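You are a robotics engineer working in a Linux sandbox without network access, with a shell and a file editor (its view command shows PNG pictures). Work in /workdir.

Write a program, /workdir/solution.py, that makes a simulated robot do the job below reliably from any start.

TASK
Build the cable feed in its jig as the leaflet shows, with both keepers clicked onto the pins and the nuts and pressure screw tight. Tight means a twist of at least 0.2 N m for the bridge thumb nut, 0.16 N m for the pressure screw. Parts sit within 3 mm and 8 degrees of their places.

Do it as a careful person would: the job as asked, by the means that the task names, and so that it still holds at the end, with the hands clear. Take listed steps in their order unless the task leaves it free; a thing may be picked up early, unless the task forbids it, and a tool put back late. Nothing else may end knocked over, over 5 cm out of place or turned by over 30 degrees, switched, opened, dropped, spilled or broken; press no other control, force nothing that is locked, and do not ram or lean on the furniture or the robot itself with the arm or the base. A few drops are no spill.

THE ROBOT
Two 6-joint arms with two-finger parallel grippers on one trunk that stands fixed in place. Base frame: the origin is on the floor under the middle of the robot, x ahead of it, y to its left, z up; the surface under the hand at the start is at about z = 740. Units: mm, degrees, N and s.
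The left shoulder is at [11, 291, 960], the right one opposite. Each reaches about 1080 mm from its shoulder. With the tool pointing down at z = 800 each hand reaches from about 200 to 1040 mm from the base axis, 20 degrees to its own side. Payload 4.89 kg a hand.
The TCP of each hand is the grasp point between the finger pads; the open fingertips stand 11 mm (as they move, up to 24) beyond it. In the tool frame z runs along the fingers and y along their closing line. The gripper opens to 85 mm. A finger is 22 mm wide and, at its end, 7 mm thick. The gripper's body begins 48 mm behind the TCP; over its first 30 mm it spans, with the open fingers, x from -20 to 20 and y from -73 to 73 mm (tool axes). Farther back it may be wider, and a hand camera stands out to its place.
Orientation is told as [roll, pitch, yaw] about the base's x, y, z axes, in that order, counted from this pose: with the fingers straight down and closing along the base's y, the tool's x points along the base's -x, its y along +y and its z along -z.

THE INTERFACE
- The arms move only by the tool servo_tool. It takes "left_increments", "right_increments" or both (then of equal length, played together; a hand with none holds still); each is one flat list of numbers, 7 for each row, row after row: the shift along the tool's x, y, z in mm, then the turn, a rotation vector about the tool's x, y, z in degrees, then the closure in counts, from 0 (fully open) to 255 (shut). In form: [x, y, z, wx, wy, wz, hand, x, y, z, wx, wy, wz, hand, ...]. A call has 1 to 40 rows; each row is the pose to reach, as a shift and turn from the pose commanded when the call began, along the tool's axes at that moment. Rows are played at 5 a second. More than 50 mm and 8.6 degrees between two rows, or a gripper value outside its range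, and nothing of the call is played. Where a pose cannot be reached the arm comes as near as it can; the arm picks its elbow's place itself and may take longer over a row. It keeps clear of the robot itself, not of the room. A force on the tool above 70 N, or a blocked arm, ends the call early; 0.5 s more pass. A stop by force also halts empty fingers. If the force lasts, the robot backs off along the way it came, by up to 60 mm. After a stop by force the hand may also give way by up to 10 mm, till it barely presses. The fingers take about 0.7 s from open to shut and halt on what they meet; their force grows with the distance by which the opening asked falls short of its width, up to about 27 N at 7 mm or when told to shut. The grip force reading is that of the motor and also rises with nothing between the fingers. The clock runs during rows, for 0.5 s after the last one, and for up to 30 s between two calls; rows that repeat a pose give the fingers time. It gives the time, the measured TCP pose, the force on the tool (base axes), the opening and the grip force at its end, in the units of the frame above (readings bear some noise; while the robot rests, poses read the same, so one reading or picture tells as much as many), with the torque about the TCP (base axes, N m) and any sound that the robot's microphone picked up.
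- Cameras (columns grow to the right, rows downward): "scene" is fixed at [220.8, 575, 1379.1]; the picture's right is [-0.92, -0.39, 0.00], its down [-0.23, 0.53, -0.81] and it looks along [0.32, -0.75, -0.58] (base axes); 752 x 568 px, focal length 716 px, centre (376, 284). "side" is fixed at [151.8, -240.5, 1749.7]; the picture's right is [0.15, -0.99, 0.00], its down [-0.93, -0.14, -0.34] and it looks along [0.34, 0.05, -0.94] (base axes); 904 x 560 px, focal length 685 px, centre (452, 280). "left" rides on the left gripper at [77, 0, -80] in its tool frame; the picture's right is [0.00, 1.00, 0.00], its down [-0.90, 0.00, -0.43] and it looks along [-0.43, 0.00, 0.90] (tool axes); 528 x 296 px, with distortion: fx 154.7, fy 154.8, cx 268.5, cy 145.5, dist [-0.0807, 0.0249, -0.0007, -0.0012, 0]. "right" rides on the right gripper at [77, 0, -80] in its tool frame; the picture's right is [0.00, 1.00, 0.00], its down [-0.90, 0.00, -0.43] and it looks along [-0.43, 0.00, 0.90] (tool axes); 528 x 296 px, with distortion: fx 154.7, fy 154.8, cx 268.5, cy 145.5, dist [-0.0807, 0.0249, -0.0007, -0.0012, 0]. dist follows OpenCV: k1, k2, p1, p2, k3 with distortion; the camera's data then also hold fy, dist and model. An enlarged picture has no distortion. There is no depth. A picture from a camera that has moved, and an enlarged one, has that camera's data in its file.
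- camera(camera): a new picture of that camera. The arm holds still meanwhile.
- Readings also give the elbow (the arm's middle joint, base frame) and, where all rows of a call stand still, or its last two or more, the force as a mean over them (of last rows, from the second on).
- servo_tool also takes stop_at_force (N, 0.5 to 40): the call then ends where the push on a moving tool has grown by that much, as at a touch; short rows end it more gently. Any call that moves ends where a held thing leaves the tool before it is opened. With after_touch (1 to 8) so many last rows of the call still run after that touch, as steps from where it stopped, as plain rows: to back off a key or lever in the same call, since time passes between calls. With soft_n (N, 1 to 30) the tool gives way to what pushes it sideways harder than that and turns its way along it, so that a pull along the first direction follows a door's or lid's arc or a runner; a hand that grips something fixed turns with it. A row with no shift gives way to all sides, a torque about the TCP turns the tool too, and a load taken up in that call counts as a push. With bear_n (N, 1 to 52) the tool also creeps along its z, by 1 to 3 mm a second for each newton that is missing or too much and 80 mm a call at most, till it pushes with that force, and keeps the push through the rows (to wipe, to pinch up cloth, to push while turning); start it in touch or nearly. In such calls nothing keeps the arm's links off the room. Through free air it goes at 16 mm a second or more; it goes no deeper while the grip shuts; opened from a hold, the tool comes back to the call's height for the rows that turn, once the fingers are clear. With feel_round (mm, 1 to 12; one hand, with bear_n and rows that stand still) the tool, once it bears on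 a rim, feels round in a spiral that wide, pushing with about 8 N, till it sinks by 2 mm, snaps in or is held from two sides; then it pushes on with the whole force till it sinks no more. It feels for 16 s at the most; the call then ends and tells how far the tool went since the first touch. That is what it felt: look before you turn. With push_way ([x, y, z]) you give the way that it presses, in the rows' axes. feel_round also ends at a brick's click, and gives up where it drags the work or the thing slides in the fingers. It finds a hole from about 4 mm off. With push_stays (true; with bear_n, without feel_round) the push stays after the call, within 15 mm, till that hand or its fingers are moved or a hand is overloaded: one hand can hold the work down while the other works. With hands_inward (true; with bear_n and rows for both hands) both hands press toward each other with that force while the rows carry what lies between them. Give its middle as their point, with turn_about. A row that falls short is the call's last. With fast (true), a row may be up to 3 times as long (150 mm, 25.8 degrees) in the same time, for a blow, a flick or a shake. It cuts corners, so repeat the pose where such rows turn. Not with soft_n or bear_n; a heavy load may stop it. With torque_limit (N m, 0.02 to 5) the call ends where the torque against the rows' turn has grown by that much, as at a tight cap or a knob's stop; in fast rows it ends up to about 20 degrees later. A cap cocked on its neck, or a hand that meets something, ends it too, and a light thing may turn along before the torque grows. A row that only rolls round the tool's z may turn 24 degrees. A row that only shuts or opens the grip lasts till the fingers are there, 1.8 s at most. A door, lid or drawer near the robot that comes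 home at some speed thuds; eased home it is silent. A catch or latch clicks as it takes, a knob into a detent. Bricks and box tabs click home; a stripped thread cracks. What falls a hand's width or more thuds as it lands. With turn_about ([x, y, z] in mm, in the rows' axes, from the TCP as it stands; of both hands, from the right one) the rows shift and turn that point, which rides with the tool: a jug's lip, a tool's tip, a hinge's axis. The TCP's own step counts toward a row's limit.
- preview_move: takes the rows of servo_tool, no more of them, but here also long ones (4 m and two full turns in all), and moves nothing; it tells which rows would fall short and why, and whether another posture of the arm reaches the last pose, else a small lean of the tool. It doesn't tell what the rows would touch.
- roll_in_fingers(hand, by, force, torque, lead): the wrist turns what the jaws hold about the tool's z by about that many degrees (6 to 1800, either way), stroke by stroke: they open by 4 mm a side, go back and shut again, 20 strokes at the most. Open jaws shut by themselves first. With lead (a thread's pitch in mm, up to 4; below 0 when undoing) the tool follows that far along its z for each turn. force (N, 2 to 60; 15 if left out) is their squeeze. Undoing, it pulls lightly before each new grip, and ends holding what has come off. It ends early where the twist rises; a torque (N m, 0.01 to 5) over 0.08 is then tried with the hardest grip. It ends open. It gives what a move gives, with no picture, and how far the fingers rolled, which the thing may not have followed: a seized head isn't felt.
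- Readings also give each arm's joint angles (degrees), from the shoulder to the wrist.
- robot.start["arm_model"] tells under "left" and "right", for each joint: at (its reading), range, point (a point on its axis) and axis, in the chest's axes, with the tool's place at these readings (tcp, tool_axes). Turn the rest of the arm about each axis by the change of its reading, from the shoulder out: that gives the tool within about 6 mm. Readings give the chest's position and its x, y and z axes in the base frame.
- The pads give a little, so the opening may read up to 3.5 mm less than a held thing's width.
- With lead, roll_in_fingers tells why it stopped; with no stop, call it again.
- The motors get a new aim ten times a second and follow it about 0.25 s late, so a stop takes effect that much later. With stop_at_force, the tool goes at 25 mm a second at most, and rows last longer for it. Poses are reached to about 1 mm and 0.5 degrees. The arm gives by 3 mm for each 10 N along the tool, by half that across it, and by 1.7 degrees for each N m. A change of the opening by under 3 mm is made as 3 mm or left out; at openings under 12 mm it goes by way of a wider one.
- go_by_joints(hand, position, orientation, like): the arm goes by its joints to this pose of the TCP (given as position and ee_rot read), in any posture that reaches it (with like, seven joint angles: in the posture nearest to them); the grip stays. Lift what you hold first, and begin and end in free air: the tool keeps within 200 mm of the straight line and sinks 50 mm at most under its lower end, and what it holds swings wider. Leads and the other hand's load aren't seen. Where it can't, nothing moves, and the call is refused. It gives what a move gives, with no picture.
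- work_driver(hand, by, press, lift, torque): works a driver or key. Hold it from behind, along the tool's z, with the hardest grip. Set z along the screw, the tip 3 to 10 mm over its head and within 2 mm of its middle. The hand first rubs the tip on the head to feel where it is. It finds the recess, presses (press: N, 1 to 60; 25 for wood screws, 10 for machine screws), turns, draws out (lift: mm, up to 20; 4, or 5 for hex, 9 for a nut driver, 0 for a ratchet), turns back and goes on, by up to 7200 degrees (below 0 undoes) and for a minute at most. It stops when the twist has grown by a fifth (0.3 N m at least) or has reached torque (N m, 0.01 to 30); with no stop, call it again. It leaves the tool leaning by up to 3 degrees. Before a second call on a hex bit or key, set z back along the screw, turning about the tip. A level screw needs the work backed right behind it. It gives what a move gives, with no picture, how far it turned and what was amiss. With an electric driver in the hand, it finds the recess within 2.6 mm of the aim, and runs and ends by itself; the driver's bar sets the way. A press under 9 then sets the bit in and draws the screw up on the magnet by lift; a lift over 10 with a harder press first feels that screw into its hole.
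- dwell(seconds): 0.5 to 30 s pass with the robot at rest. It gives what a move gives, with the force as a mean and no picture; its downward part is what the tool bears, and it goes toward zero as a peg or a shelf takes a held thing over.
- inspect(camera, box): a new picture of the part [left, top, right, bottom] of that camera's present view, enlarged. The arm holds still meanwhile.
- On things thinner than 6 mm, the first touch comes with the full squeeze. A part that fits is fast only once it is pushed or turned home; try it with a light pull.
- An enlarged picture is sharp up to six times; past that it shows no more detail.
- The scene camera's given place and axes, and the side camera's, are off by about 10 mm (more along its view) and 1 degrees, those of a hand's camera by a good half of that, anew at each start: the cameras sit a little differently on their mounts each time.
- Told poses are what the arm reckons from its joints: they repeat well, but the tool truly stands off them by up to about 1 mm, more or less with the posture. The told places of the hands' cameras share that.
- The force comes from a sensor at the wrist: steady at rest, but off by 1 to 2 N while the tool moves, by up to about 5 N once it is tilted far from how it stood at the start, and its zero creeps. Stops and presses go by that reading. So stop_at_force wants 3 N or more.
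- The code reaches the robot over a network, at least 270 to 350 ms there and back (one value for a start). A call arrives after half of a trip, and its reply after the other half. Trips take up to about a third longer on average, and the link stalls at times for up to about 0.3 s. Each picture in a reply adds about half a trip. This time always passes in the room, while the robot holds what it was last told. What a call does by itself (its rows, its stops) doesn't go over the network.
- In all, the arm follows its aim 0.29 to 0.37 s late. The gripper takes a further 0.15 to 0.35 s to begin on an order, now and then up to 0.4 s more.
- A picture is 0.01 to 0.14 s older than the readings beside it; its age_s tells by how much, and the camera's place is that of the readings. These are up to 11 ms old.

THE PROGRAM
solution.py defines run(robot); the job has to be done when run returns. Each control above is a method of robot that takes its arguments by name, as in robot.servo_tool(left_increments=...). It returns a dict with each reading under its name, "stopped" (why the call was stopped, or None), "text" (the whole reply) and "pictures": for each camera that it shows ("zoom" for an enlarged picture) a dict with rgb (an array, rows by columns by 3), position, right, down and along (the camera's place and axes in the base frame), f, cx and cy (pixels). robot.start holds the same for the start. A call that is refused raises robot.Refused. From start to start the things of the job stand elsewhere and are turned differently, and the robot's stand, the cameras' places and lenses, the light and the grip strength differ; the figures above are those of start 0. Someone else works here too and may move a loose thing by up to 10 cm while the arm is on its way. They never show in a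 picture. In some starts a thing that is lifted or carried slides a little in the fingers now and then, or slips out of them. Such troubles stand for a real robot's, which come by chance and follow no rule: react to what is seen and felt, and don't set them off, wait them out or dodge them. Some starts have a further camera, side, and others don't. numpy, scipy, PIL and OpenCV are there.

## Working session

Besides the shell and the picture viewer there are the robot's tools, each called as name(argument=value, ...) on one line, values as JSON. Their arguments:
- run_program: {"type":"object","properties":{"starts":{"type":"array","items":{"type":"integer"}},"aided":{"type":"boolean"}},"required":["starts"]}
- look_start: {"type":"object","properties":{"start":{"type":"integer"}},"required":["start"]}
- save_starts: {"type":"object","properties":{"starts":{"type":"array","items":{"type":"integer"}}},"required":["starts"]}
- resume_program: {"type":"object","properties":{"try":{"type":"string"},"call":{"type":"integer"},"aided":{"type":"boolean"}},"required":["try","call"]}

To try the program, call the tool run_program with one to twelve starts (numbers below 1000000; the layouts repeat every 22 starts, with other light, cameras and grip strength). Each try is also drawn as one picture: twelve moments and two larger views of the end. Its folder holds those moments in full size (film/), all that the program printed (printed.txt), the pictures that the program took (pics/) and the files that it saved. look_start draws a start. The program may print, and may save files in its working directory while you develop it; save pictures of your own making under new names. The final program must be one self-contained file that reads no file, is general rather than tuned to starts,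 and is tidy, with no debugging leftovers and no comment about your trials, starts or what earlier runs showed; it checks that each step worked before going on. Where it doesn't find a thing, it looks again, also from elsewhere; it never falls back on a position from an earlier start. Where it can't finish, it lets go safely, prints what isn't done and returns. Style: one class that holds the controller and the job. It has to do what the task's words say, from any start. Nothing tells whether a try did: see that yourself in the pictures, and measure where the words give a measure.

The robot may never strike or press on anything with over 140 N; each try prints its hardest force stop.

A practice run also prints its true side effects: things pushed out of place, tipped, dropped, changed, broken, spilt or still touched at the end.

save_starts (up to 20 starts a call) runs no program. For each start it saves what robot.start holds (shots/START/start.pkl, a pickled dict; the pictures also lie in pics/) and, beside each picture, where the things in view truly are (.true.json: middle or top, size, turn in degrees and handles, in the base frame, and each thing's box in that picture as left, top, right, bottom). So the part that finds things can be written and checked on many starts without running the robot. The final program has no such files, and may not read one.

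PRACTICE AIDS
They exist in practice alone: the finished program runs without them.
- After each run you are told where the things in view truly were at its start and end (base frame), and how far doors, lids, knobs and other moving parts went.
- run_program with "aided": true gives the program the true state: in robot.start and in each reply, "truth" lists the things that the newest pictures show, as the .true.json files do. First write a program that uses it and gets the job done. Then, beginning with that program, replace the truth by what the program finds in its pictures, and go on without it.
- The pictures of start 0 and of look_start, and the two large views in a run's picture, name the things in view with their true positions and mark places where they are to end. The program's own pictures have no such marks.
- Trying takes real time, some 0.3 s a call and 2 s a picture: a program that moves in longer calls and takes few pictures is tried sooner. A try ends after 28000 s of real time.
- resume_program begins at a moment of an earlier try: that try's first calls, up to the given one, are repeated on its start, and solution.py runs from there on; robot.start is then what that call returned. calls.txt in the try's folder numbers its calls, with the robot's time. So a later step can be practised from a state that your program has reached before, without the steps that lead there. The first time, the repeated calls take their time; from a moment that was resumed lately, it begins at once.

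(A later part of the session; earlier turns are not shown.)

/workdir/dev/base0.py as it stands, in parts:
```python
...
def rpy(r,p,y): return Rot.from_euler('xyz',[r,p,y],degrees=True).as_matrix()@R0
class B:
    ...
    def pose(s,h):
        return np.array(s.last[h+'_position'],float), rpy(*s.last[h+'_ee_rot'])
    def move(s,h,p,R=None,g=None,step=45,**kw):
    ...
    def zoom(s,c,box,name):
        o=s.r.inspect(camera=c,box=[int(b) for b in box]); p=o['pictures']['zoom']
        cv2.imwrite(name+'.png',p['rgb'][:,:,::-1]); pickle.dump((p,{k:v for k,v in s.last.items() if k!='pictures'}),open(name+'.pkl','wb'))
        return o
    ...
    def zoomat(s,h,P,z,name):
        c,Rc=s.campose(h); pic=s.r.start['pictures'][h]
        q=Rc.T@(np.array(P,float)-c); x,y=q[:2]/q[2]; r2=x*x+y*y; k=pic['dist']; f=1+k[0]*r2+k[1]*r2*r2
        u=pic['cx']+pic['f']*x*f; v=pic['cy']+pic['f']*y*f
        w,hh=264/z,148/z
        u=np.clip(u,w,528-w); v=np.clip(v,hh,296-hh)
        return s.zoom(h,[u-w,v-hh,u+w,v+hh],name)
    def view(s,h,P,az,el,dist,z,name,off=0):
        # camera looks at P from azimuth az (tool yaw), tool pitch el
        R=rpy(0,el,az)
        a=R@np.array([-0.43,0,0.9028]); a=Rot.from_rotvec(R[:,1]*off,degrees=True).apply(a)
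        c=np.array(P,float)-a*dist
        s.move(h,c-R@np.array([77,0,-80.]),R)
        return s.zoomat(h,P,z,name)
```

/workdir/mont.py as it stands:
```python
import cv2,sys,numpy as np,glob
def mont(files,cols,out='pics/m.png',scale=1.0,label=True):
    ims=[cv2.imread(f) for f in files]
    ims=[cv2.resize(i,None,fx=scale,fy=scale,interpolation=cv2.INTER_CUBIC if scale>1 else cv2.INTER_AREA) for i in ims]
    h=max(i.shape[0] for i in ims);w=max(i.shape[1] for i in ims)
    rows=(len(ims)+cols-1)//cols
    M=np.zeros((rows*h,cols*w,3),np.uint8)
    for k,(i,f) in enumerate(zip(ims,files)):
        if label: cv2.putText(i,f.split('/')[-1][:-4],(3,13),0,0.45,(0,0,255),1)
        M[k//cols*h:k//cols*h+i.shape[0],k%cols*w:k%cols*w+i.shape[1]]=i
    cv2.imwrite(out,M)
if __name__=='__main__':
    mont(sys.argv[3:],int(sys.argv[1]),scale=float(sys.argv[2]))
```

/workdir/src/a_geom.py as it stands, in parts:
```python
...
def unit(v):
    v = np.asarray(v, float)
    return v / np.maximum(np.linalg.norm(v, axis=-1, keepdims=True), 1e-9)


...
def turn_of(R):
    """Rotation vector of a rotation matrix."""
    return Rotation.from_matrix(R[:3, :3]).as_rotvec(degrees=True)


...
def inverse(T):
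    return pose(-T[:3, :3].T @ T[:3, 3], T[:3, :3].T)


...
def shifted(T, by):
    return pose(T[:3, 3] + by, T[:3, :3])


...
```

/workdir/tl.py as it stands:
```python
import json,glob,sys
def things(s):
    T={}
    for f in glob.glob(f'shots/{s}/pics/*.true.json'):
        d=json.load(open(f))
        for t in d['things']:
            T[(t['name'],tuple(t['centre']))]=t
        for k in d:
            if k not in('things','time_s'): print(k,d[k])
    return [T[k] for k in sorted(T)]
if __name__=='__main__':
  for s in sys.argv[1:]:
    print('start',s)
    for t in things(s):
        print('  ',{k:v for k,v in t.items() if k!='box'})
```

View /workdir/pics/m.png

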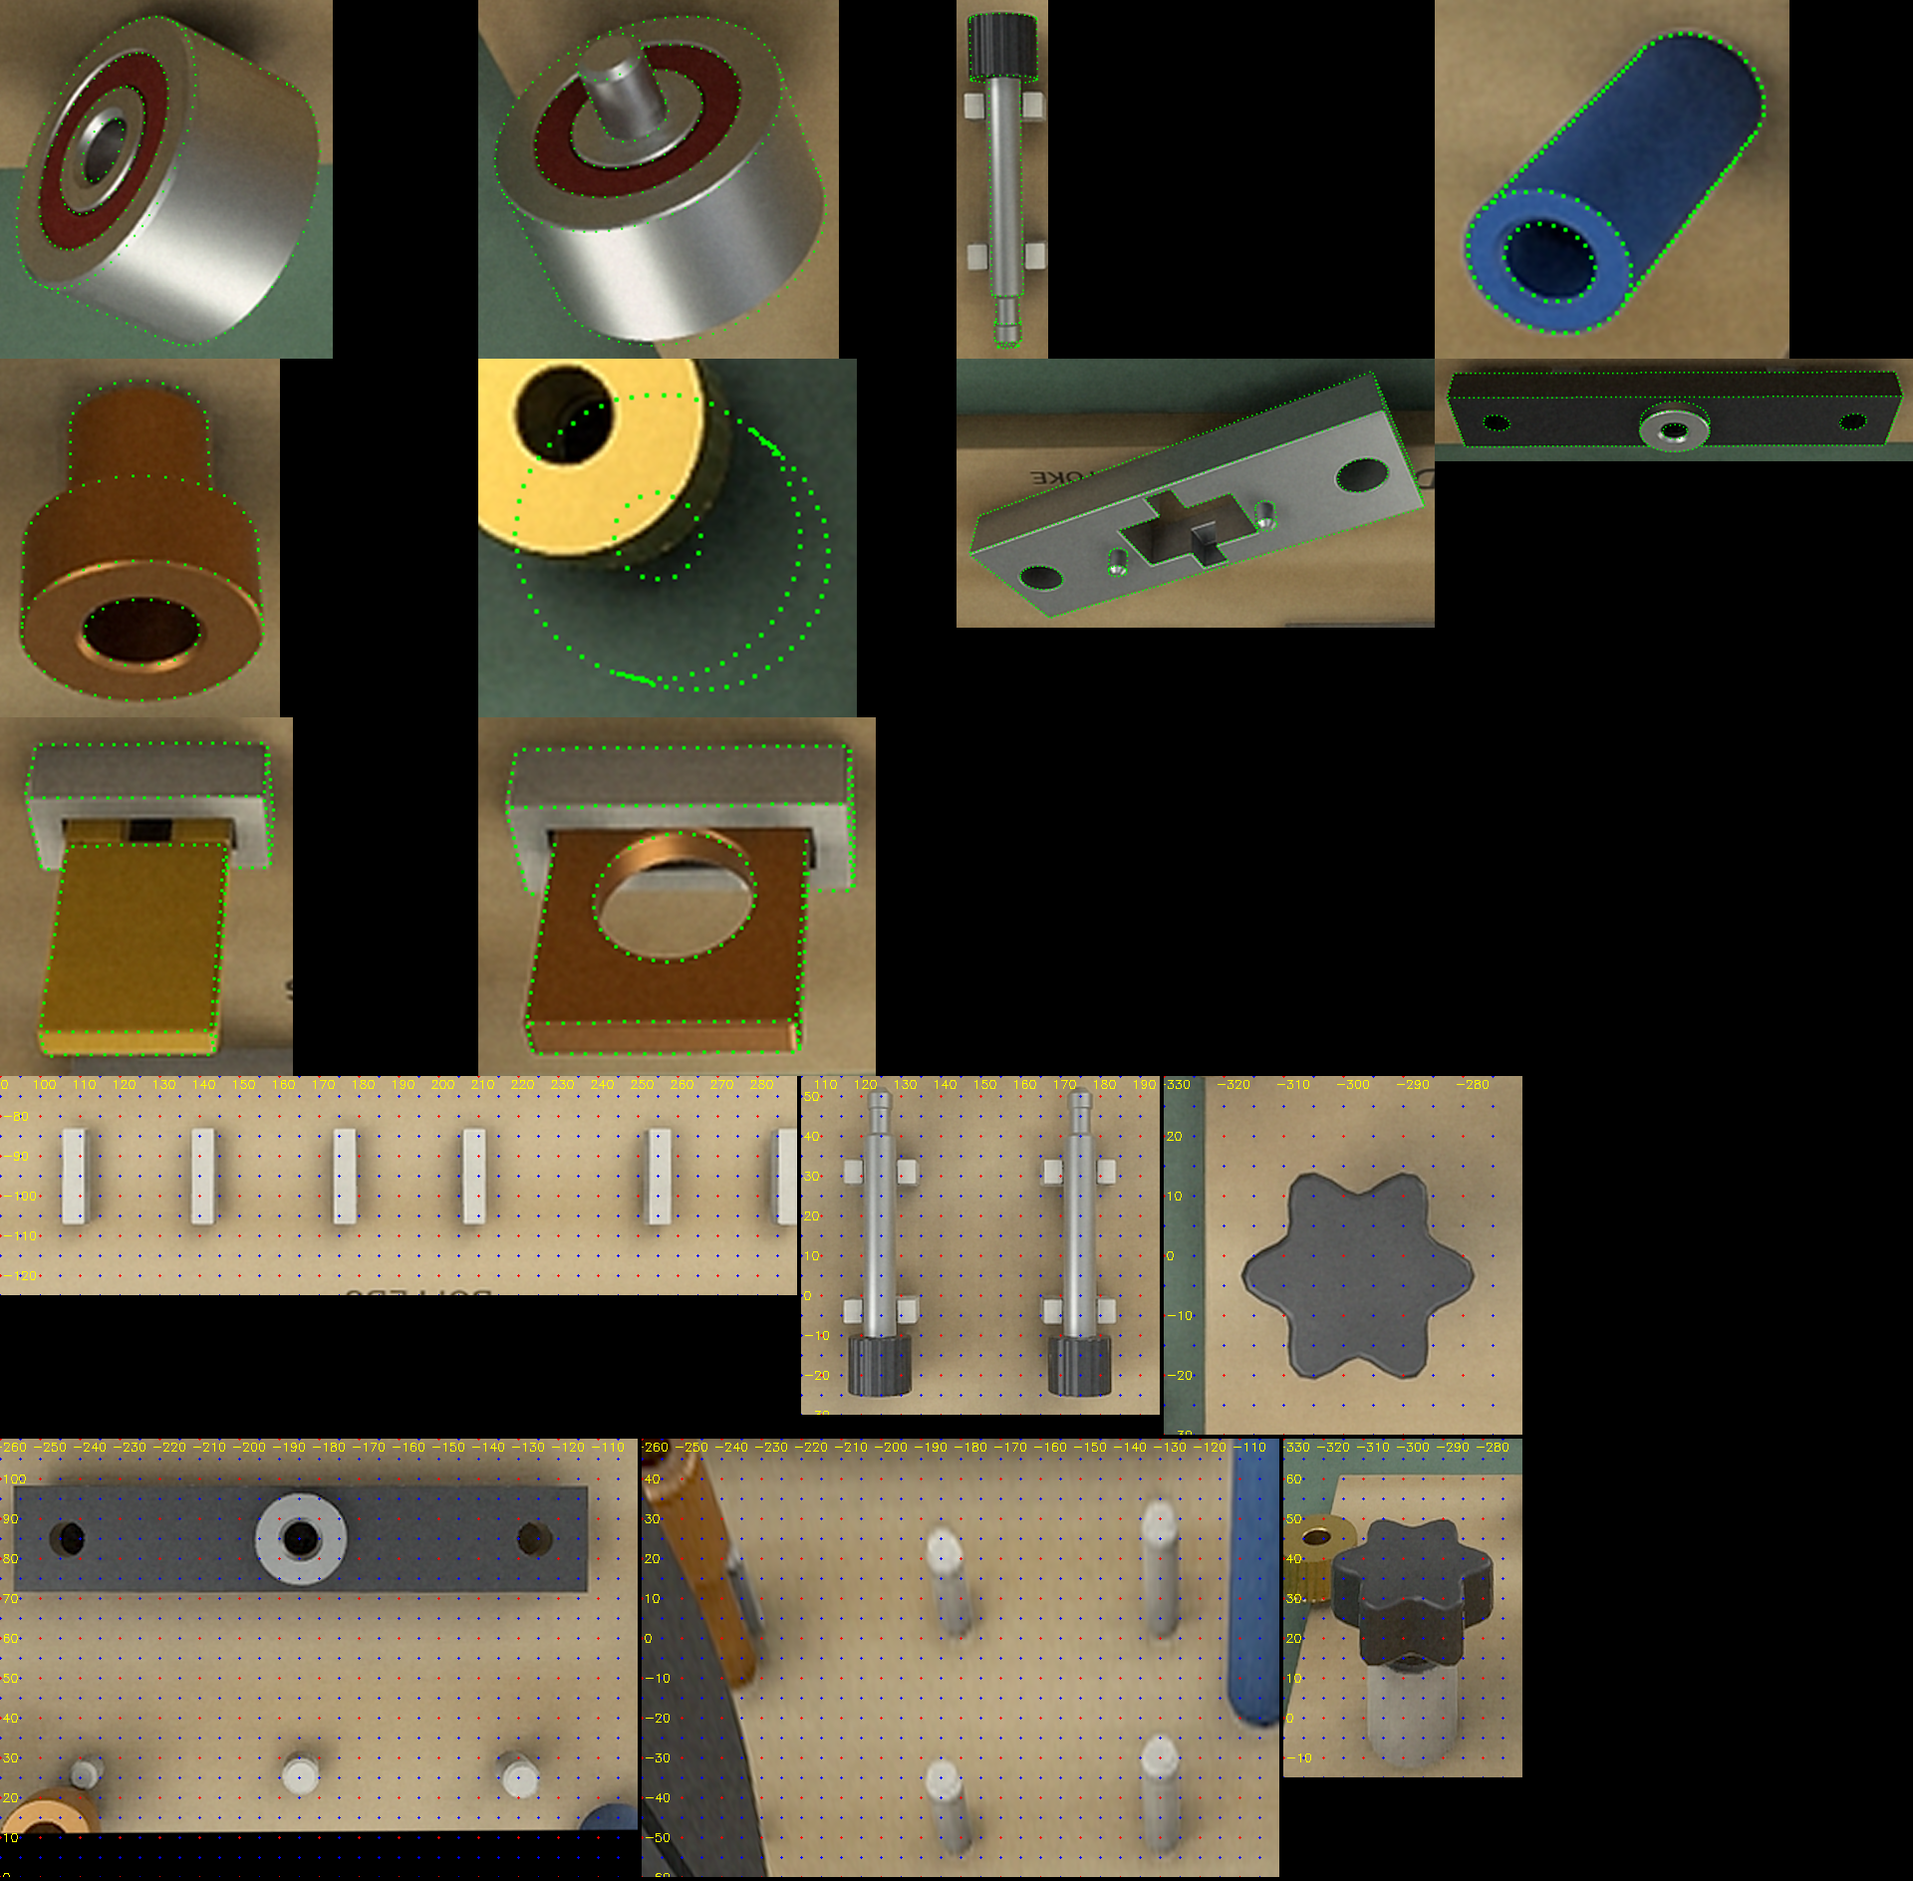

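```bash
cd /workdir
cat dev/base0.py > solution.py; cat >> solution.py <<'E'
def run(robot):
    b=B(robot)
    def st(h,t=''): print(t,b.last[h+'_position'],b.last[h+'_ee_rot'],b.last[h+'_width'],b.last[h+'_grip_force'],b.last[h+'_wrist_force'],b.last['stopped'],b.last['clock'])
    def rows(h,r,**kw):
        b.last=robot.servo_tool(**{h+'_increments':[float(x) for q in r for x in q]},**kw)
    def grip(h,g):
        b.g[h]=g; rows(h,[[0]*6+[g]])
    h='right'
    b.move('left',[450,400,1050])
    b.move(h,[450,-60,900],rpy(0,0,0)); st(h)
    for d in (0,0,.1,.1,.1,.1,.2,.2,.5,.5,-.1,-.1,-.2,-.2,-.5,-.5,1,-1):
        rows(h,[[d,d,d,0,0,0,0]]); st(h,d)
    for d in (.1,.1,.2,-.1,-.1,-.2,.5,-.5):
        rows(h,[[0,0,0,d,d,d,0]]); st(h,d)
    b.move(h,[450,-60,900],rpy(0,0,0))
    for g in (0,40,80,120,160,190,210,230,255):
        grip(h,g); st(h,g)
        b.zoom(h,[140,130,400,276],f'g{g:03d}')
    # side views by the left camera
    for g in (0,120,255):
        grip(h,g)
        for yaw in (0,90):
            b.move(h,[450,-60,900],rpy(0,0,yaw))
            b.view('left',[450,-60,950],-90,-55,330,2,f'v{g:03d}_{yaw}a',0)
            b.zoomat('left',[450,-60,905],5,f'v{g:03d}_{yaw}b')
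            b.zoomat('left',[450,-60,1050],1.2,f'v{g:03d}_{yaw}c')
            st('left');st(h)
    grip(h,0)
    def show(name,P,yaw,z,g0,dz):
        b.move(h,[P[0],P[1],930],rpy(0,0,yaw),g=g0); b.move(h,[P[0],P[1],z]); b.move(h,[P[0],P[1],z]); grip(h,255); st(h,name)
        b.move(h,[P[0],P[1],930]); b.zoom(h,[200,130,340,220],name+'0')
        b.move(h,[450,-100,960],rpy(0,0,90)); b.move(h,[450,-60,960],rpy(0,-70,90)); st(h)
        p,R=b.pose(h); 
        b.zoomat('left',p+R[:,2]*dz,4,name+'1')
        b.move(h,[450,-60,960],rpy(0,0,0)); p,R=b.pose(h); b.zoomat('left',p+R[:,2]*dz,6,name+'2')
        b.move(h,[450,-60,960],rpy(0,0,90)); p,R=b.pose(h); b.zoomat('left',p+R[:,2]*dz,6,name+'3'); st(h)
        b.move(h,[P[0],P[1],930],rpy(0,0,yaw)); b.move(h,[P[0],P[1],z+1]); grip(h,g0); b.move(h,[P[0],P[1],930])
    b.view('left',[450,-60,950],-90,-55,230,2,'x',0)
    show('screw',(560,-405),90,756.6+27+20,60,20)
    show('nut',(520,-465),90,740+3+21,120,20)
    show('hood',(458,-451),-65,762+20,80,20)
    show('yoke',(432,-225),-63,756.6+3+19,60,20)
    show('bridge',(645,-290),90,756.6+7+21,120,20)
E
```

```text
(no output)
```

run_program(starts=[0])

```text
start 0: the program ran to its end; ended at 278 s after 168 calls; force stops 0; side effects: none; picture: runs/007_start0/film.png
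truly, at the start (base frame, mm): lower roller middle [658.0, 68.0, 775.0], turned 141.0 degrees; axle pin middle [574.0, 20.0, 770.0], turned -90.0 degrees; cable guide middle [620.0, 130.0, 774.0], turned -90.0 degrees; spring sleeve middle [649.0, -160.0, 784.0], turned 122.0 degrees; post bushing middle [573.0, -350.0, 769.0], turned -21.0 degrees; lower roller middle [379.0, 129.0, 758.0], turned 63.0 degrees; axle pin middle [574.0, 70.0, 770.0], turned -90.0 degrees; cable guide middle [620.0, 188.0, 774.0], turned -90.0 degrees; spring sleeve middle [566.0, -208.0, 784.0], turned 31.0 degrees; post bushing middle [733.0, -312.0, 752.0], turned 82.0 degrees; roller yoke middle [432.0, -225.0, 769.0], turned 117.0 degrees; top roller middle [661.0, -27.0, 775.0], turned -2.0 degrees; roller hood middle [458.0, -451.0, 762.0], turned -65.0 degrees; feed bridge middle [645.0, -290.0, 770.0], turned -90.0 degrees; pin keeper middle [550.0, 130.0, 776.0], turned -90.0 degrees; bridge thumb nut middle [609.0, -434.0, 765.0], turned -94.0 degrees
truly, at the end (base frame, mm): lower roller middle [658.0, 68.0, 775.0], turned 141.0 degrees; axle pin middle [574.0, 20.0, 770.0], turned -90.0 degrees; cable guide middle [620.0, 130.0, 774.0], turned -90.0 degrees; spring sleeve middle [649.0, -160.0, 784.0], turned 122.0 degrees; post bushing middle [573.0, -350.0, 769.0], turned -21.0 degrees; lower roller middle [379.0, 129.0, 758.0], turned 63.0 degrees; axle pin middle [574.0, 70.0, 770.0], turned -90.0 degrees; cable guide middle [620.0, 188.0, 774.0], turned -90.0 degrees; spring sleeve middle [566.0, -208.0, 784.0], turned 31.0 degrees; post bushing middle [733.0, -312.0, 752.0], turned 82.0 degrees; roller yoke middle [431.0, -225.0, 769.0], turned 117.0 degrees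; top roller middle [661.0, -27.0, 775.0], turned -2.0 degrees; roller hood middle [457.0, -451.0, 762.0], turned -64.0 degrees; feed bridge middle [645.0, -289.0, 770.0], turned -90.0 degrees; pin keeper middle [550.0, 130.0, 776.0], turned -90.0 degrees; bridge thumb nut middle [609.0, -434.0, 765.0], turned -94.0 degrees
1] None 47.5
190 [450.6, -60.0, 899.7] [0.0, 0.1, 0.0] 22.0 0.0 [0.3, 0.1, 0.0] None 49.6
210 [450.6, -60.0, 899.7] [0.0, 0.1, 0.0] 15.2 0.0 [0.5, 0.0, -0.4] None 51.6
230 [450.6, -60.0, 899.7] [0.0, 0.1, 0.0] 8.4 0.0 [0.2, -0.3, -0.1] None 53.5
255 [450.6, -60.0, 899.7] [0.0, 0.1, 0.0] 0.0 19.8 [0.7, -0.1, -0.2] None 55.4
 [450.1, 156.0, 1022.0] [-0.1, -55.0, -89.6] 85.2 0.2 [-1.0, -0.6, -0.8] None 63.0
 [449.5, -60.4, 899.7] [0.0, 0.0, 0.0] 85.2 0.1 [0.2, -0.1, -0.2] None 63.0
 [450.0, 156.2, 1022.1] [-0.2, -55.0, -90.3] 85.2 0.1 [-0.5, -0.2, -0.8] None 69.1
 [449.8, -59.8, 900.2] [-0.1, 0.1, 89.9] 85.2 0.0 [-0.1, 0.1, 0.0] None 69.1
 [450.3, 156.2, 1021.0] [-0.2, -55.0, -89.8] 85.2 0.1 [-0.1, -1.1, -1.1] None 77.1
 [450.2, -59.7, 900.2] [0.0, 0.1, 0.0] 45.2 0.0 [-0.1, 0.6, 0.2] None 77.1
 [449.3, 154.7, 1022.0] [0.6, -54.8, -90.5] 85.2 0.0 [0.0, -1.2, -0.1] None 83.2
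 [450.4, -59.7, 900.2] [0.0, -0.1, 90.1] 45.2 0.1 [-0.2, 0.0, 0.3] None 83.2
 [450.2, 156.2, 1022.1] [-0.2, -55.0, -89.8] 85.2 0.0 [0.1, -0.7, -0.4] None 91.3
 [449.8, -60.2, 900.2] [-0.3, -0.1, 0.2] 0.0 21.3 [0.6, 0.4, 0.3] None 91.3
 [450.2, 156.2, 1022.1] [-0.2, -55.0, -89.8] 85.2 0.1 [0.1, -0.9, -0.2] None 97.3
 [450.0, -60.1, 899.4] [0.0, -0.2, 89.9] 0.0 21.6 [0.1, -0.5, -0.1] None 97.3
screw [558.0, -405.0, 803.2] [0.5, -0.1, 89.9] 35.2 27.0 [-5.2, 0.0, 1.5] None 110.7
 [450.3, -60.0, 959.9] [-0.7, -70.1, 90.8] 35.2 27.2 [0.9, -0.5, 1.0] None 118.1
 [450.4, -59.8, 959.7] [-0.1, 0.0, 89.6] 35.2 26.7 [0.3, -0.2, -0.1] None 126.2
nut [519.9, -465.7, 764.2] [-0.2, 0.1, 89.9] 25.6 26.8 [0.2, 0.5, 1.2] None 141.8
 [450.4, -61.2, 960.1] [0.0, -69.8, 90.0] 25.6 26.9 [1.0, 0.0, 0.3] None 149.7
 [449.9, -59.4, 959.4] [0.1, 0.1, 90.1] 25.6 26.9 [0.2, -0.8, -0.2] None 157.8
hood [458.9, -451.4, 782.3] [0.3, -0.2, -65.3] 33.2 26.9 [0.7, -2.9, 3.1] None 177.0
 [450.4, -60.2, 959.9] [-1.3, -70.1, 91.3] 32.8 26.0 [1.0, -0.6, -0.4] None 187.1
 [450.1, -60.1, 960.1] [0.2, 0.2, 89.9] 32.8 25.6 [0.2, 0.2, -0.5] None 195.3
yoke [432.2, -225.3, 778.1] [-0.2, 0.1, -63.2] 46.0 26.4 [1.2, -0.3, 0.4] None 213.7
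 [450.2, -60.1, 960.2] [0.7, -70.1, 89.3] 46.0 26.5 [1.3, -0.1, -1.4] None 223.8
 [449.9, -60.3, 960.2] [0.2, -0.2, 89.8] 46.0 26.4 [0.3, -0.2, -2.5] None 232.0
bridge [645.3, -290.2, 784.8] [0.4, 0.0, 89.8] 26.0 27.0 [0.5, 0.2, 1.4] None 253.3
 [449.9, -60.5, 959.6] [0.2, -69.6, 89.7] 26.0 26.3 [1.3, 0.1, -2.6] None 260.9
 [449.6, -60.1, 959.8] [0.3, -0.1, 89.8] 26.0 26.8 [-0.1, -0.6, -2.9] None 269.0
```

```bash
cd /workdir; head -34 runs/007_start0/printed.txt; python3 mont.py 4 0.9 runs/007_start0/{screw,nut,hood,yoke,bridge}[0-3].png
```

```text
 [449.2, -59.8, 899.9] [-0.2, 0.1, 0.0] 85.2 0.1 [0.2, 0.0, 0.5] None 5.5
0 [449.9, -60.1, 900.0] [0.0, 0.0, 0.0] 85.2 0.2 [0.2, -0.3, 0.5] None 6.7
0 [449.8, -60.1, 900.0] [0.0, 0.0, 0.0] 85.2 0.0 [0.0, -0.5, 0.6] None 7.9
0.1 [449.8, -60.1, 900.0] [0.0, 0.1, 0.0] 85.2 0.1 [0.3, -0.3, 0.8] None 9.1
0.1 [449.8, -60.1, 900.0] [0.0, 0.0, 0.0] 85.2 0.0 [0.3, -0.4, 0.8] None 10.2
0.1 [449.8, -60.1, 900.0] [0.0, 0.0, 0.0] 85.2 0.1 [0.1, -0.5, 0.5] None 11.5
0.1 [449.8, -60.1, 900.0] [0.0, 0.0, 0.0] 85.2 0.0 [0.1, -0.4, 0.8] None 12.7
0.2 [449.6, -60.1, 898.9] [0.0, 0.0, 0.0] 85.2 0.1 [0.0, -0.3, 0.2] None 13.9
0.2 [449.1, -59.4, 899.0] [0.0, 0.0, 0.0] 85.2 0.0 [0.2, -0.1, 0.5] None 15.1
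0.5 [448.1, -58.7, 899.1] [0.0, 0.0, 0.0] 85.2 0.1 [0.3, -0.4, 0.8] None 16.3
0.5 [448.3, -58.9, 897.9] [0.0, 0.0, 0.0] 85.2 0.1 [0.7, 0.1, 0.5] None 17.5
-0.1 [448.2, -58.9, 897.9] [0.0, 0.0, 0.0] 85.2 0.1 [0.6, -0.1, 0.5] None 18.7
-0.1 [448.2, -58.9, 897.9] [0.0, 0.0, 0.0] 85.2 0.1 [0.4, 0.1, 1.0] None 19.9
-0.2 [448.2, -58.9, 897.9] [0.0, 0.0, 0.0] 85.2 0.0 [0.9, -0.1, 0.8] None 21.1
-0.2 [448.3, -58.8, 899.1] [0.0, 0.1, 0.0] 85.2 0.0 [0.7, 0.0, 0.5] None 22.3
-0.5 [448.6, -59.9, 899.0] [0.0, 0.0, 0.0] 85.2 0.2 [0.2, -0.1, 0.6] None 23.5
-0.5 [449.6, -60.3, 899.6] [0.0, 0.1, 0.0] 85.2 0.0 [-0.4, 0.0, 0.4] None 24.7
1 [449.3, -59.1, 898.8] [0.0, 0.0, 0.0] 85.2 0.1 [0.0, 0.1, 0.4] None 25.9
-1 [449.5, -60.3, 899.6] [0.0, 0.1, 0.0] 85.2 0.0 [0.2, 0.2, 0.1] None 27.1
0.1 [449.5, -60.3, 899.7] [0.0, 0.0, 0.0] 85.2 0.0 [0.0, 0.1, -0.1] None 28.4
0.1 [449.5, -60.3, 899.7] [0.0, 0.0, 0.0] 85.2 0.1 [0.0, 0.2, 0.1] None 29.6
0.2 [449.6, -60.3, 899.7] [-0.2, 0.5, -0.5] 85.2 0.1 [-0.2, -0.6, -0.5] None 30.8
-0.1 [449.5, -60.3, 899.7] [-0.2, 0.5, -0.5] 85.2 0.1 [-0.2, -0.4, -0.4] None 32.0
-0.1 [449.6, -60.3, 899.7] [-0.2, 0.5, -0.5] 85.2 0.0 [-0.2, -0.6, 0.1] None 33.1
-0.2 [449.5, -60.3, 899.7] [0.0, 0.0, 0.0] 85.2 0.0 [-0.2, 0.0, -0.2] None 34.3
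0.5 [449.6, -60.3, 899.7] [-0.2, 0.5, -0.5] 85.2 0.0 [0.0, 0.0, -0.1] None 35.5
-0.5 [449.4, -60.3, 899.7] [0.0, 0.1, 0.0] 85.2 0.1 [0.6, 0.1, 0.0] None 36.7
0 [450.6, -60.0, 899.7] [0.0, 0.1, 0.0] 85.2 0.2 [0.6, -0.1, -0.2] None 39.1
40 [450.6, -60.0, 899.7] [0.0, 0.1, 0.0] 72.4 0.0 [0.3, -0.1, -0.2] None 41.2
80 [450.6, -60.0, 899.7] [0.0, 0.1, 0.0] 58.0 0.1 [0.4, 0.3, -0.1] None 43.3
120 [450.6, -60.0, 899.7] [0.0, 0.1, 0.0] 45.2 0.0 [0.5, 0.0, 0.0] None 45.4
160 [450.6, -60.0, 899.7] [0.0, 0.1, 0.0] 32.0 0.0 [0.5, -0.2, -0.1] None 47.5
190 [450.6, -60.0, 899.7] [0.0, 0.1, 0.0] 22.0 0.0 [0.3, 0.1, 0.0] None 49.6
210 [450.6, -60.0, 899.7] [0.0, 0.1, 0.0] 15.2 0.0 [0.5, 0.0, -0.4] None 51.6
```

View /workdir/pics/m.png

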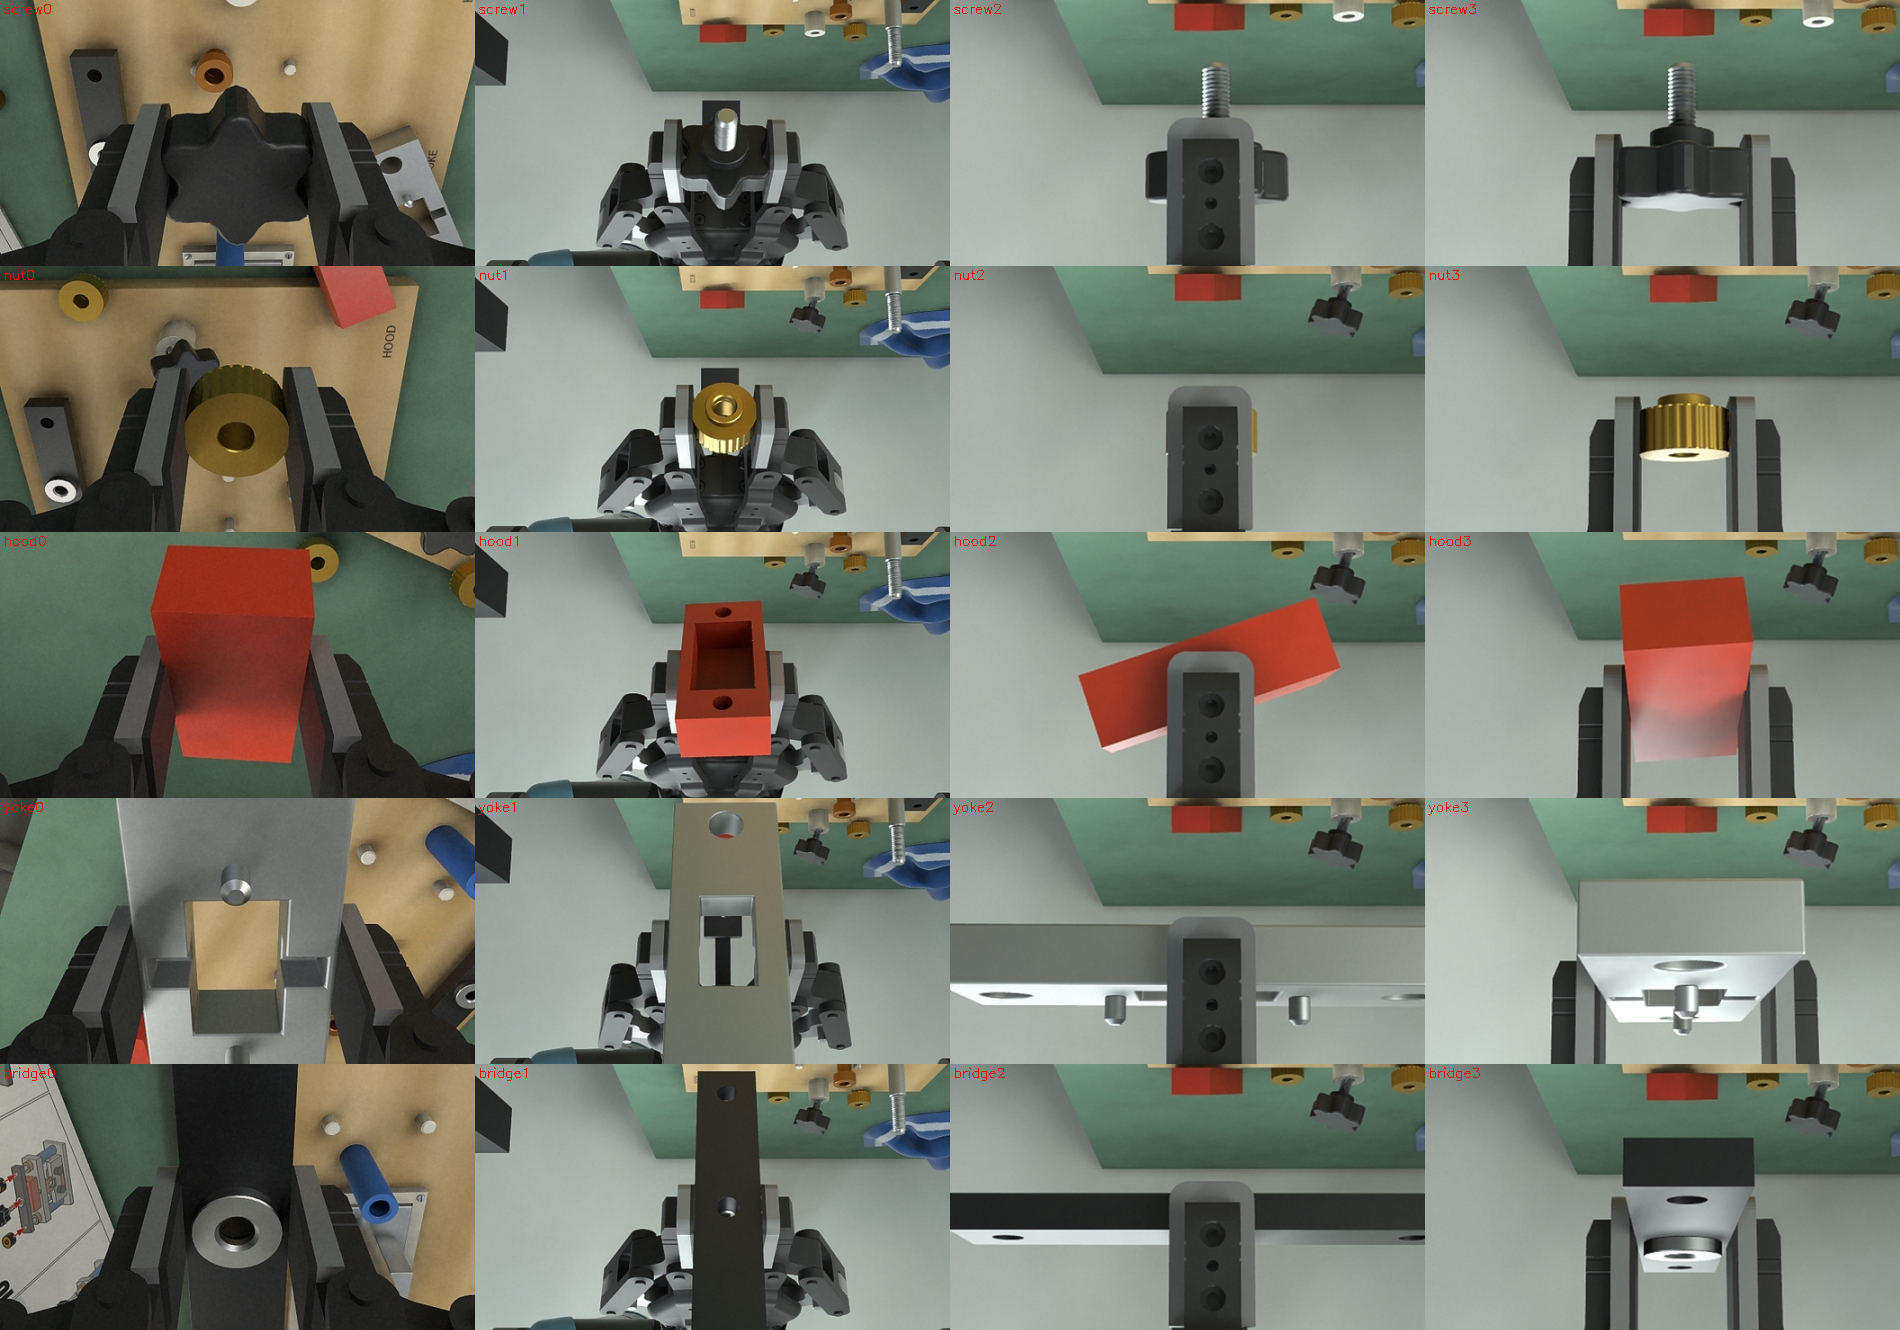

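```bash
cd /workdir; cat src/a_geom.py dev/base0.py > solution.py; cat >> solution.py <<'E'
def run(robot):
    b=B(robot); h='right'
    p,R=b.pose(h); cmd=pose(p,R); rng=np.random.default_rng(0); log=[]
    def go(T,n=None,extra=0,tag='',**kw):
        nonlocal cmd
        D=inverse(cmd)@T; d=D[:3,3]; w=turn_of(D)
        n=n or int(max(1,np.ceil(np.linalg.norm(d)/45),np.ceil(np.linalg.norm(w)/8)))
        r=[[*(d*min(i,n)/n),*(w*min(i,n)/n),0] for i in range(1,n+1+extra)]
        b.last=robot.servo_tool(right_increments=[float(x) for q in r for x in q],**kw); cmd=T
        rep(tag)
    def rep(tag):
        M=pose(*b.pose(h)); e=M[:3,3]-cmd[:3,3]; w=turn_of(M[:3,:3]@cmd[:3,:3].T)
        log.append((tag,e,w,cmd.copy(),b.last['right_joint angles'])); print(tag,e.round(1),w.round(1),b.last['right_joint angles'])
    T0=pose((560,-105,960),rpy(0,0,90))
    go(T0,tag='first')
    for k in range(3):
        b.last=robot.dwell(seconds=1); rep('dwell')
    for size in (30,5,2):
        for k in range(6):
            go(shifted(T0,unit(rng.normal(size=3))*size),tag=f'away{size}'); go(T0,tag=f'back{size}')
            b.last=robot.dwell(seconds=.5); rep('dwell')
    for k in range(24): go(shifted(T0,X*k*.15),tag='rampx')
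    for k in range(6): go(shifted(T0,-Z*k*5),n=4,tag='down',stop_at_force=5)
    for k in range(6): go(shifted(T0,Z*(k*5-30)),n=10,extra=5,tag='slowup')
    pickle.dump(log,open('log.pkl','wb'))
E
python3 mont.py 4 0.9 runs/007_start0/{v000_0a,v000_90a,v000_0c,v000_90c,v120_90a,v255_90a,v255_0b,v255_90b,g000,g120,g190,g255}.png
```

```text
(no output)
```

run_program(starts=[0])

```text
start 0: the program ran to its end; ended at 140 s after 94 calls; force stops 0; side effects: none; picture: runs/008_start0/film.png
truly, at the start (base frame, mm): lower roller middle [658.0, 68.0, 775.0], turned 141.0 degrees; axle pin middle [574.0, 20.0, 770.0], turned -90.0 degrees; cable guide middle [620.0, 130.0, 774.0], turned -90.0 degrees; spring sleeve middle [649.0, -160.0, 784.0], turned 122.0 degrees; post bushing middle [573.0, -350.0, 769.0], turned -21.0 degrees; lower roller middle [379.0, 129.0, 758.0], turned 63.0 degrees; axle pin middle [574.0, 70.0, 770.0], turned -90.0 degrees; cable guide middle [620.0, 188.0, 774.0], turned -90.0 degrees; spring sleeve middle [566.0, -208.0, 784.0], turned 31.0 degrees; post bushing middle [733.0, -312.0, 752.0], turned 82.0 degrees; roller yoke middle [432.0, -225.0, 769.0], turned 117.0 degrees; top roller middle [661.0, -27.0, 775.0], turned -2.0 degrees; roller hood middle [458.0, -451.0, 762.0], turned -65.0 degrees; feed bridge middle [645.0, -290.0, 770.0], turned -90.0 degrees; pin keeper middle [550.0, 130.0, 776.0], turned -90.0 degrees; bridge thumb nut middle [609.0, -434.0, 765.0], turned -94.0 degrees
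truly, at the end (base frame, mm): lower roller middle [658.0, 68.0, 775.0], turned 141.0 degrees; axle pin middle [574.0, 20.0, 770.0], turned -90.0 degrees; cable guide middle [620.0, 130.0, 774.0], turned -90.0 degrees; spring sleeve middle [649.0, -160.0, 784.0], turned 122.0 degrees; post bushing middle [573.0, -350.0, 769.0], turned -21.0 degrees; lower roller middle [379.0, 129.0, 758.0], turned 63.0 degrees; axle pin middle [574.0, 70.0, 770.0], turned -90.0 degrees; cable guide middle [620.0, 188.0, 774.0], turned -90.0 degrees; spring sleeve middle [566.0, -208.0, 784.0], turned 31.0 degrees; post bushing middle [733.0, -312.0, 752.0], turned 82.0 degrees; roller yoke middle [432.0, -225.0, 769.0], turned 117.0 degrees; top roller middle [661.0, -27.0, 775.0], turned -2.0 degrees; roller hood middle [458.0, -451.0, 762.0], turned -65.0 degrees; feed bridge middle [645.0, -290.0, 770.0], turned -90.0 degrees; pin keeper middle [550.0, 130.0, 776.0], turned -90.0 degrees; bridge thumb nut middle [609.0, -434.0, 765.0], turned -94.0 degrees
  -0.1 -0.2] [19.1, 16.4, 0.0, 98.6, 115.1, 90.1, -70.7]
rampx [-0.5 -0.1 -0.2] [-0.  -0.1 -0.2] [19.1, 16.4, 0.0, 98.6, 115.1, 90.1, -70.7]
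rampx [-0.7  0.  -0.2] [-0.  -0.1 -0.2] [19.1, 16.4, 0.0, 98.6, 115.1, 90.1, -70.7]
rampx [-0.9 -0.1 -0.2] [-0.  -0.1 -0.2] [19.1, 16.4, 0.0, 98.6, 115.1, 90.1, -70.7]
rampx [-1.  -0.1 -0.2] [-0.  -0.1 -0.2] [19.1, 16.4, 0.0, 98.6, 115.1, 90.1, -70.7]
rampx [-0.5  0.3  0. ] [-0.  -0.1 -0.2] [19.1, 16.6, 0.0, 98.4, 115.1, 90.1, -70.7]
rampx [-0.7  0.3  0. ] [-0.  -0.1 -0.2] [19.1, 16.6, 0.0, 98.4, 115.1, 90.1, -70.7]
rampx [-0.9  0.3  0. ] [-0.  -0.1 -0.2] [19.1, 16.6, 0.0, 98.4, 115.1, 90.1, -70.7]
rampx [-1.   0.3  0. ] [-0.  -0.1 -0.2] [19.1, 16.6, 0.0, 98.4, 115.1, 90.1, -70.7]
rampx [-1.1  0.3  0. ] [-0.  -0.1 -0.2] [19.1, 16.6, 0.0, 98.4, 115.1, 90.1, -70.7]
rampx [-0.8 -0.6 -0.3] [-0.  -0.1 -0.2] [19.0, 16.5, 0.0, 98.5, 115.1, 90.1, -70.8]
rampx [-0.9 -0.6 -0.3] [-0.  -0.1 -0.2] [19.0, 16.5, 0.0, 98.5, 115.1, 90.1, -70.8]
rampx [-1.1 -0.6 -0.3] [-0.  -0.1 -0.2] [19.0, 16.5, 0.0, 98.5, 115.1, 90.1, -70.8]
rampx [-1.2 -0.6 -0.3] [-0.  -0.1 -0.2] [19.0, 16.5, 0.0, 98.5, 115.1, 90.1, -70.8]
rampx [-0.5 -0.1 -0.3] [-0.  -0.1 -0.2] [19.0, 16.7, 0.0, 98.3, 115.0, 90.1, -70.8]
rampx [-0.6 -0.1 -0.3] [-0.  -0.1 -0.2] [19.0, 16.7, 0.0, 98.3, 115.1, 90.1, -70.8]
rampx [-0.8 -0.1 -0.3] [-0.  -0.1 -0.2] [19.0, 16.7, 0.0, 98.3, 115.1, 90.1, -70.8]
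rampx [-1.  -0.1 -0.3] [-0.  -0.1 -0.2] [19.0, 16.7, 0.0, 98.3, 115.1, 90.1, -70.8]
down [-0.6 -0.5 -0.4] [-0.  -0.1 -0.2] [19.1, 16.3, 0.0, 98.8, 115.2, 90.1, -70.7]
down [-0.4 -0.4  0.1] [-0.  -0.1 -0.2] [19.1, 16.6, 0.0, 99.1, 115.8, 90.1, -70.7]
down [-0.2 -0.4 -0.2] [-0.  -0.1 -0.2] [19.1, 16.9, 0.0, 99.6, 116.6, 90.1, -70.7]
down [-0.5 -0.2  0.2] [-0.  -0.1 -0.2] [19.1, 17.2, 0.0, 100.0, 117.3, 90.1, -70.7]
down [-0.4 -0.5 -0.2] [-0.  -0.1 -0.2] [19.1, 17.5, 0.0, 100.4, 118.0, 90.1, -70.7]
down [-0.6 -0.4  0.4] [-0.  -0.1 -0.2] [19.1, 17.8, 0.0, 100.7, 118.6, 90.1, -70.7]
slowup [-0.8  0.2  0.1] [-0.  -0.1 -0.2] [19.2, 18.2, 0.0, 101.1, 119.4, 90.1, -70.7]
slowup [-0.6  0.1  0. ] [-0.  -0.1 -0.2] [19.2, 17.9, 0.0, 100.7, 118.7, 90.1, -70.7]
slowup [-0.8  0.  -0.3] [-0.  -0.1 -0.2] [19.2, 17.6, 0.0, 100.4, 118.0, 90.1, -70.7]
slowup [-1.   0.2 -0.1] [-0.  -0.1 -0.2] [19.2, 17.2, 0.0, 100.0, 117.3, 90.1, -70.7]
slowup [-1.  -0.1 -0.7] [-0.  -0.1 -0.2] [19.2, 16.9, 0.0, 99.6, 116.6, 90.1, -70.7]
slowup [-0.5  0.1  0. ] [-0.  -0.1 -0.2] [19.2, 16.6, 0.0, 99.1, 115.8, 90.1, -70.7]
```

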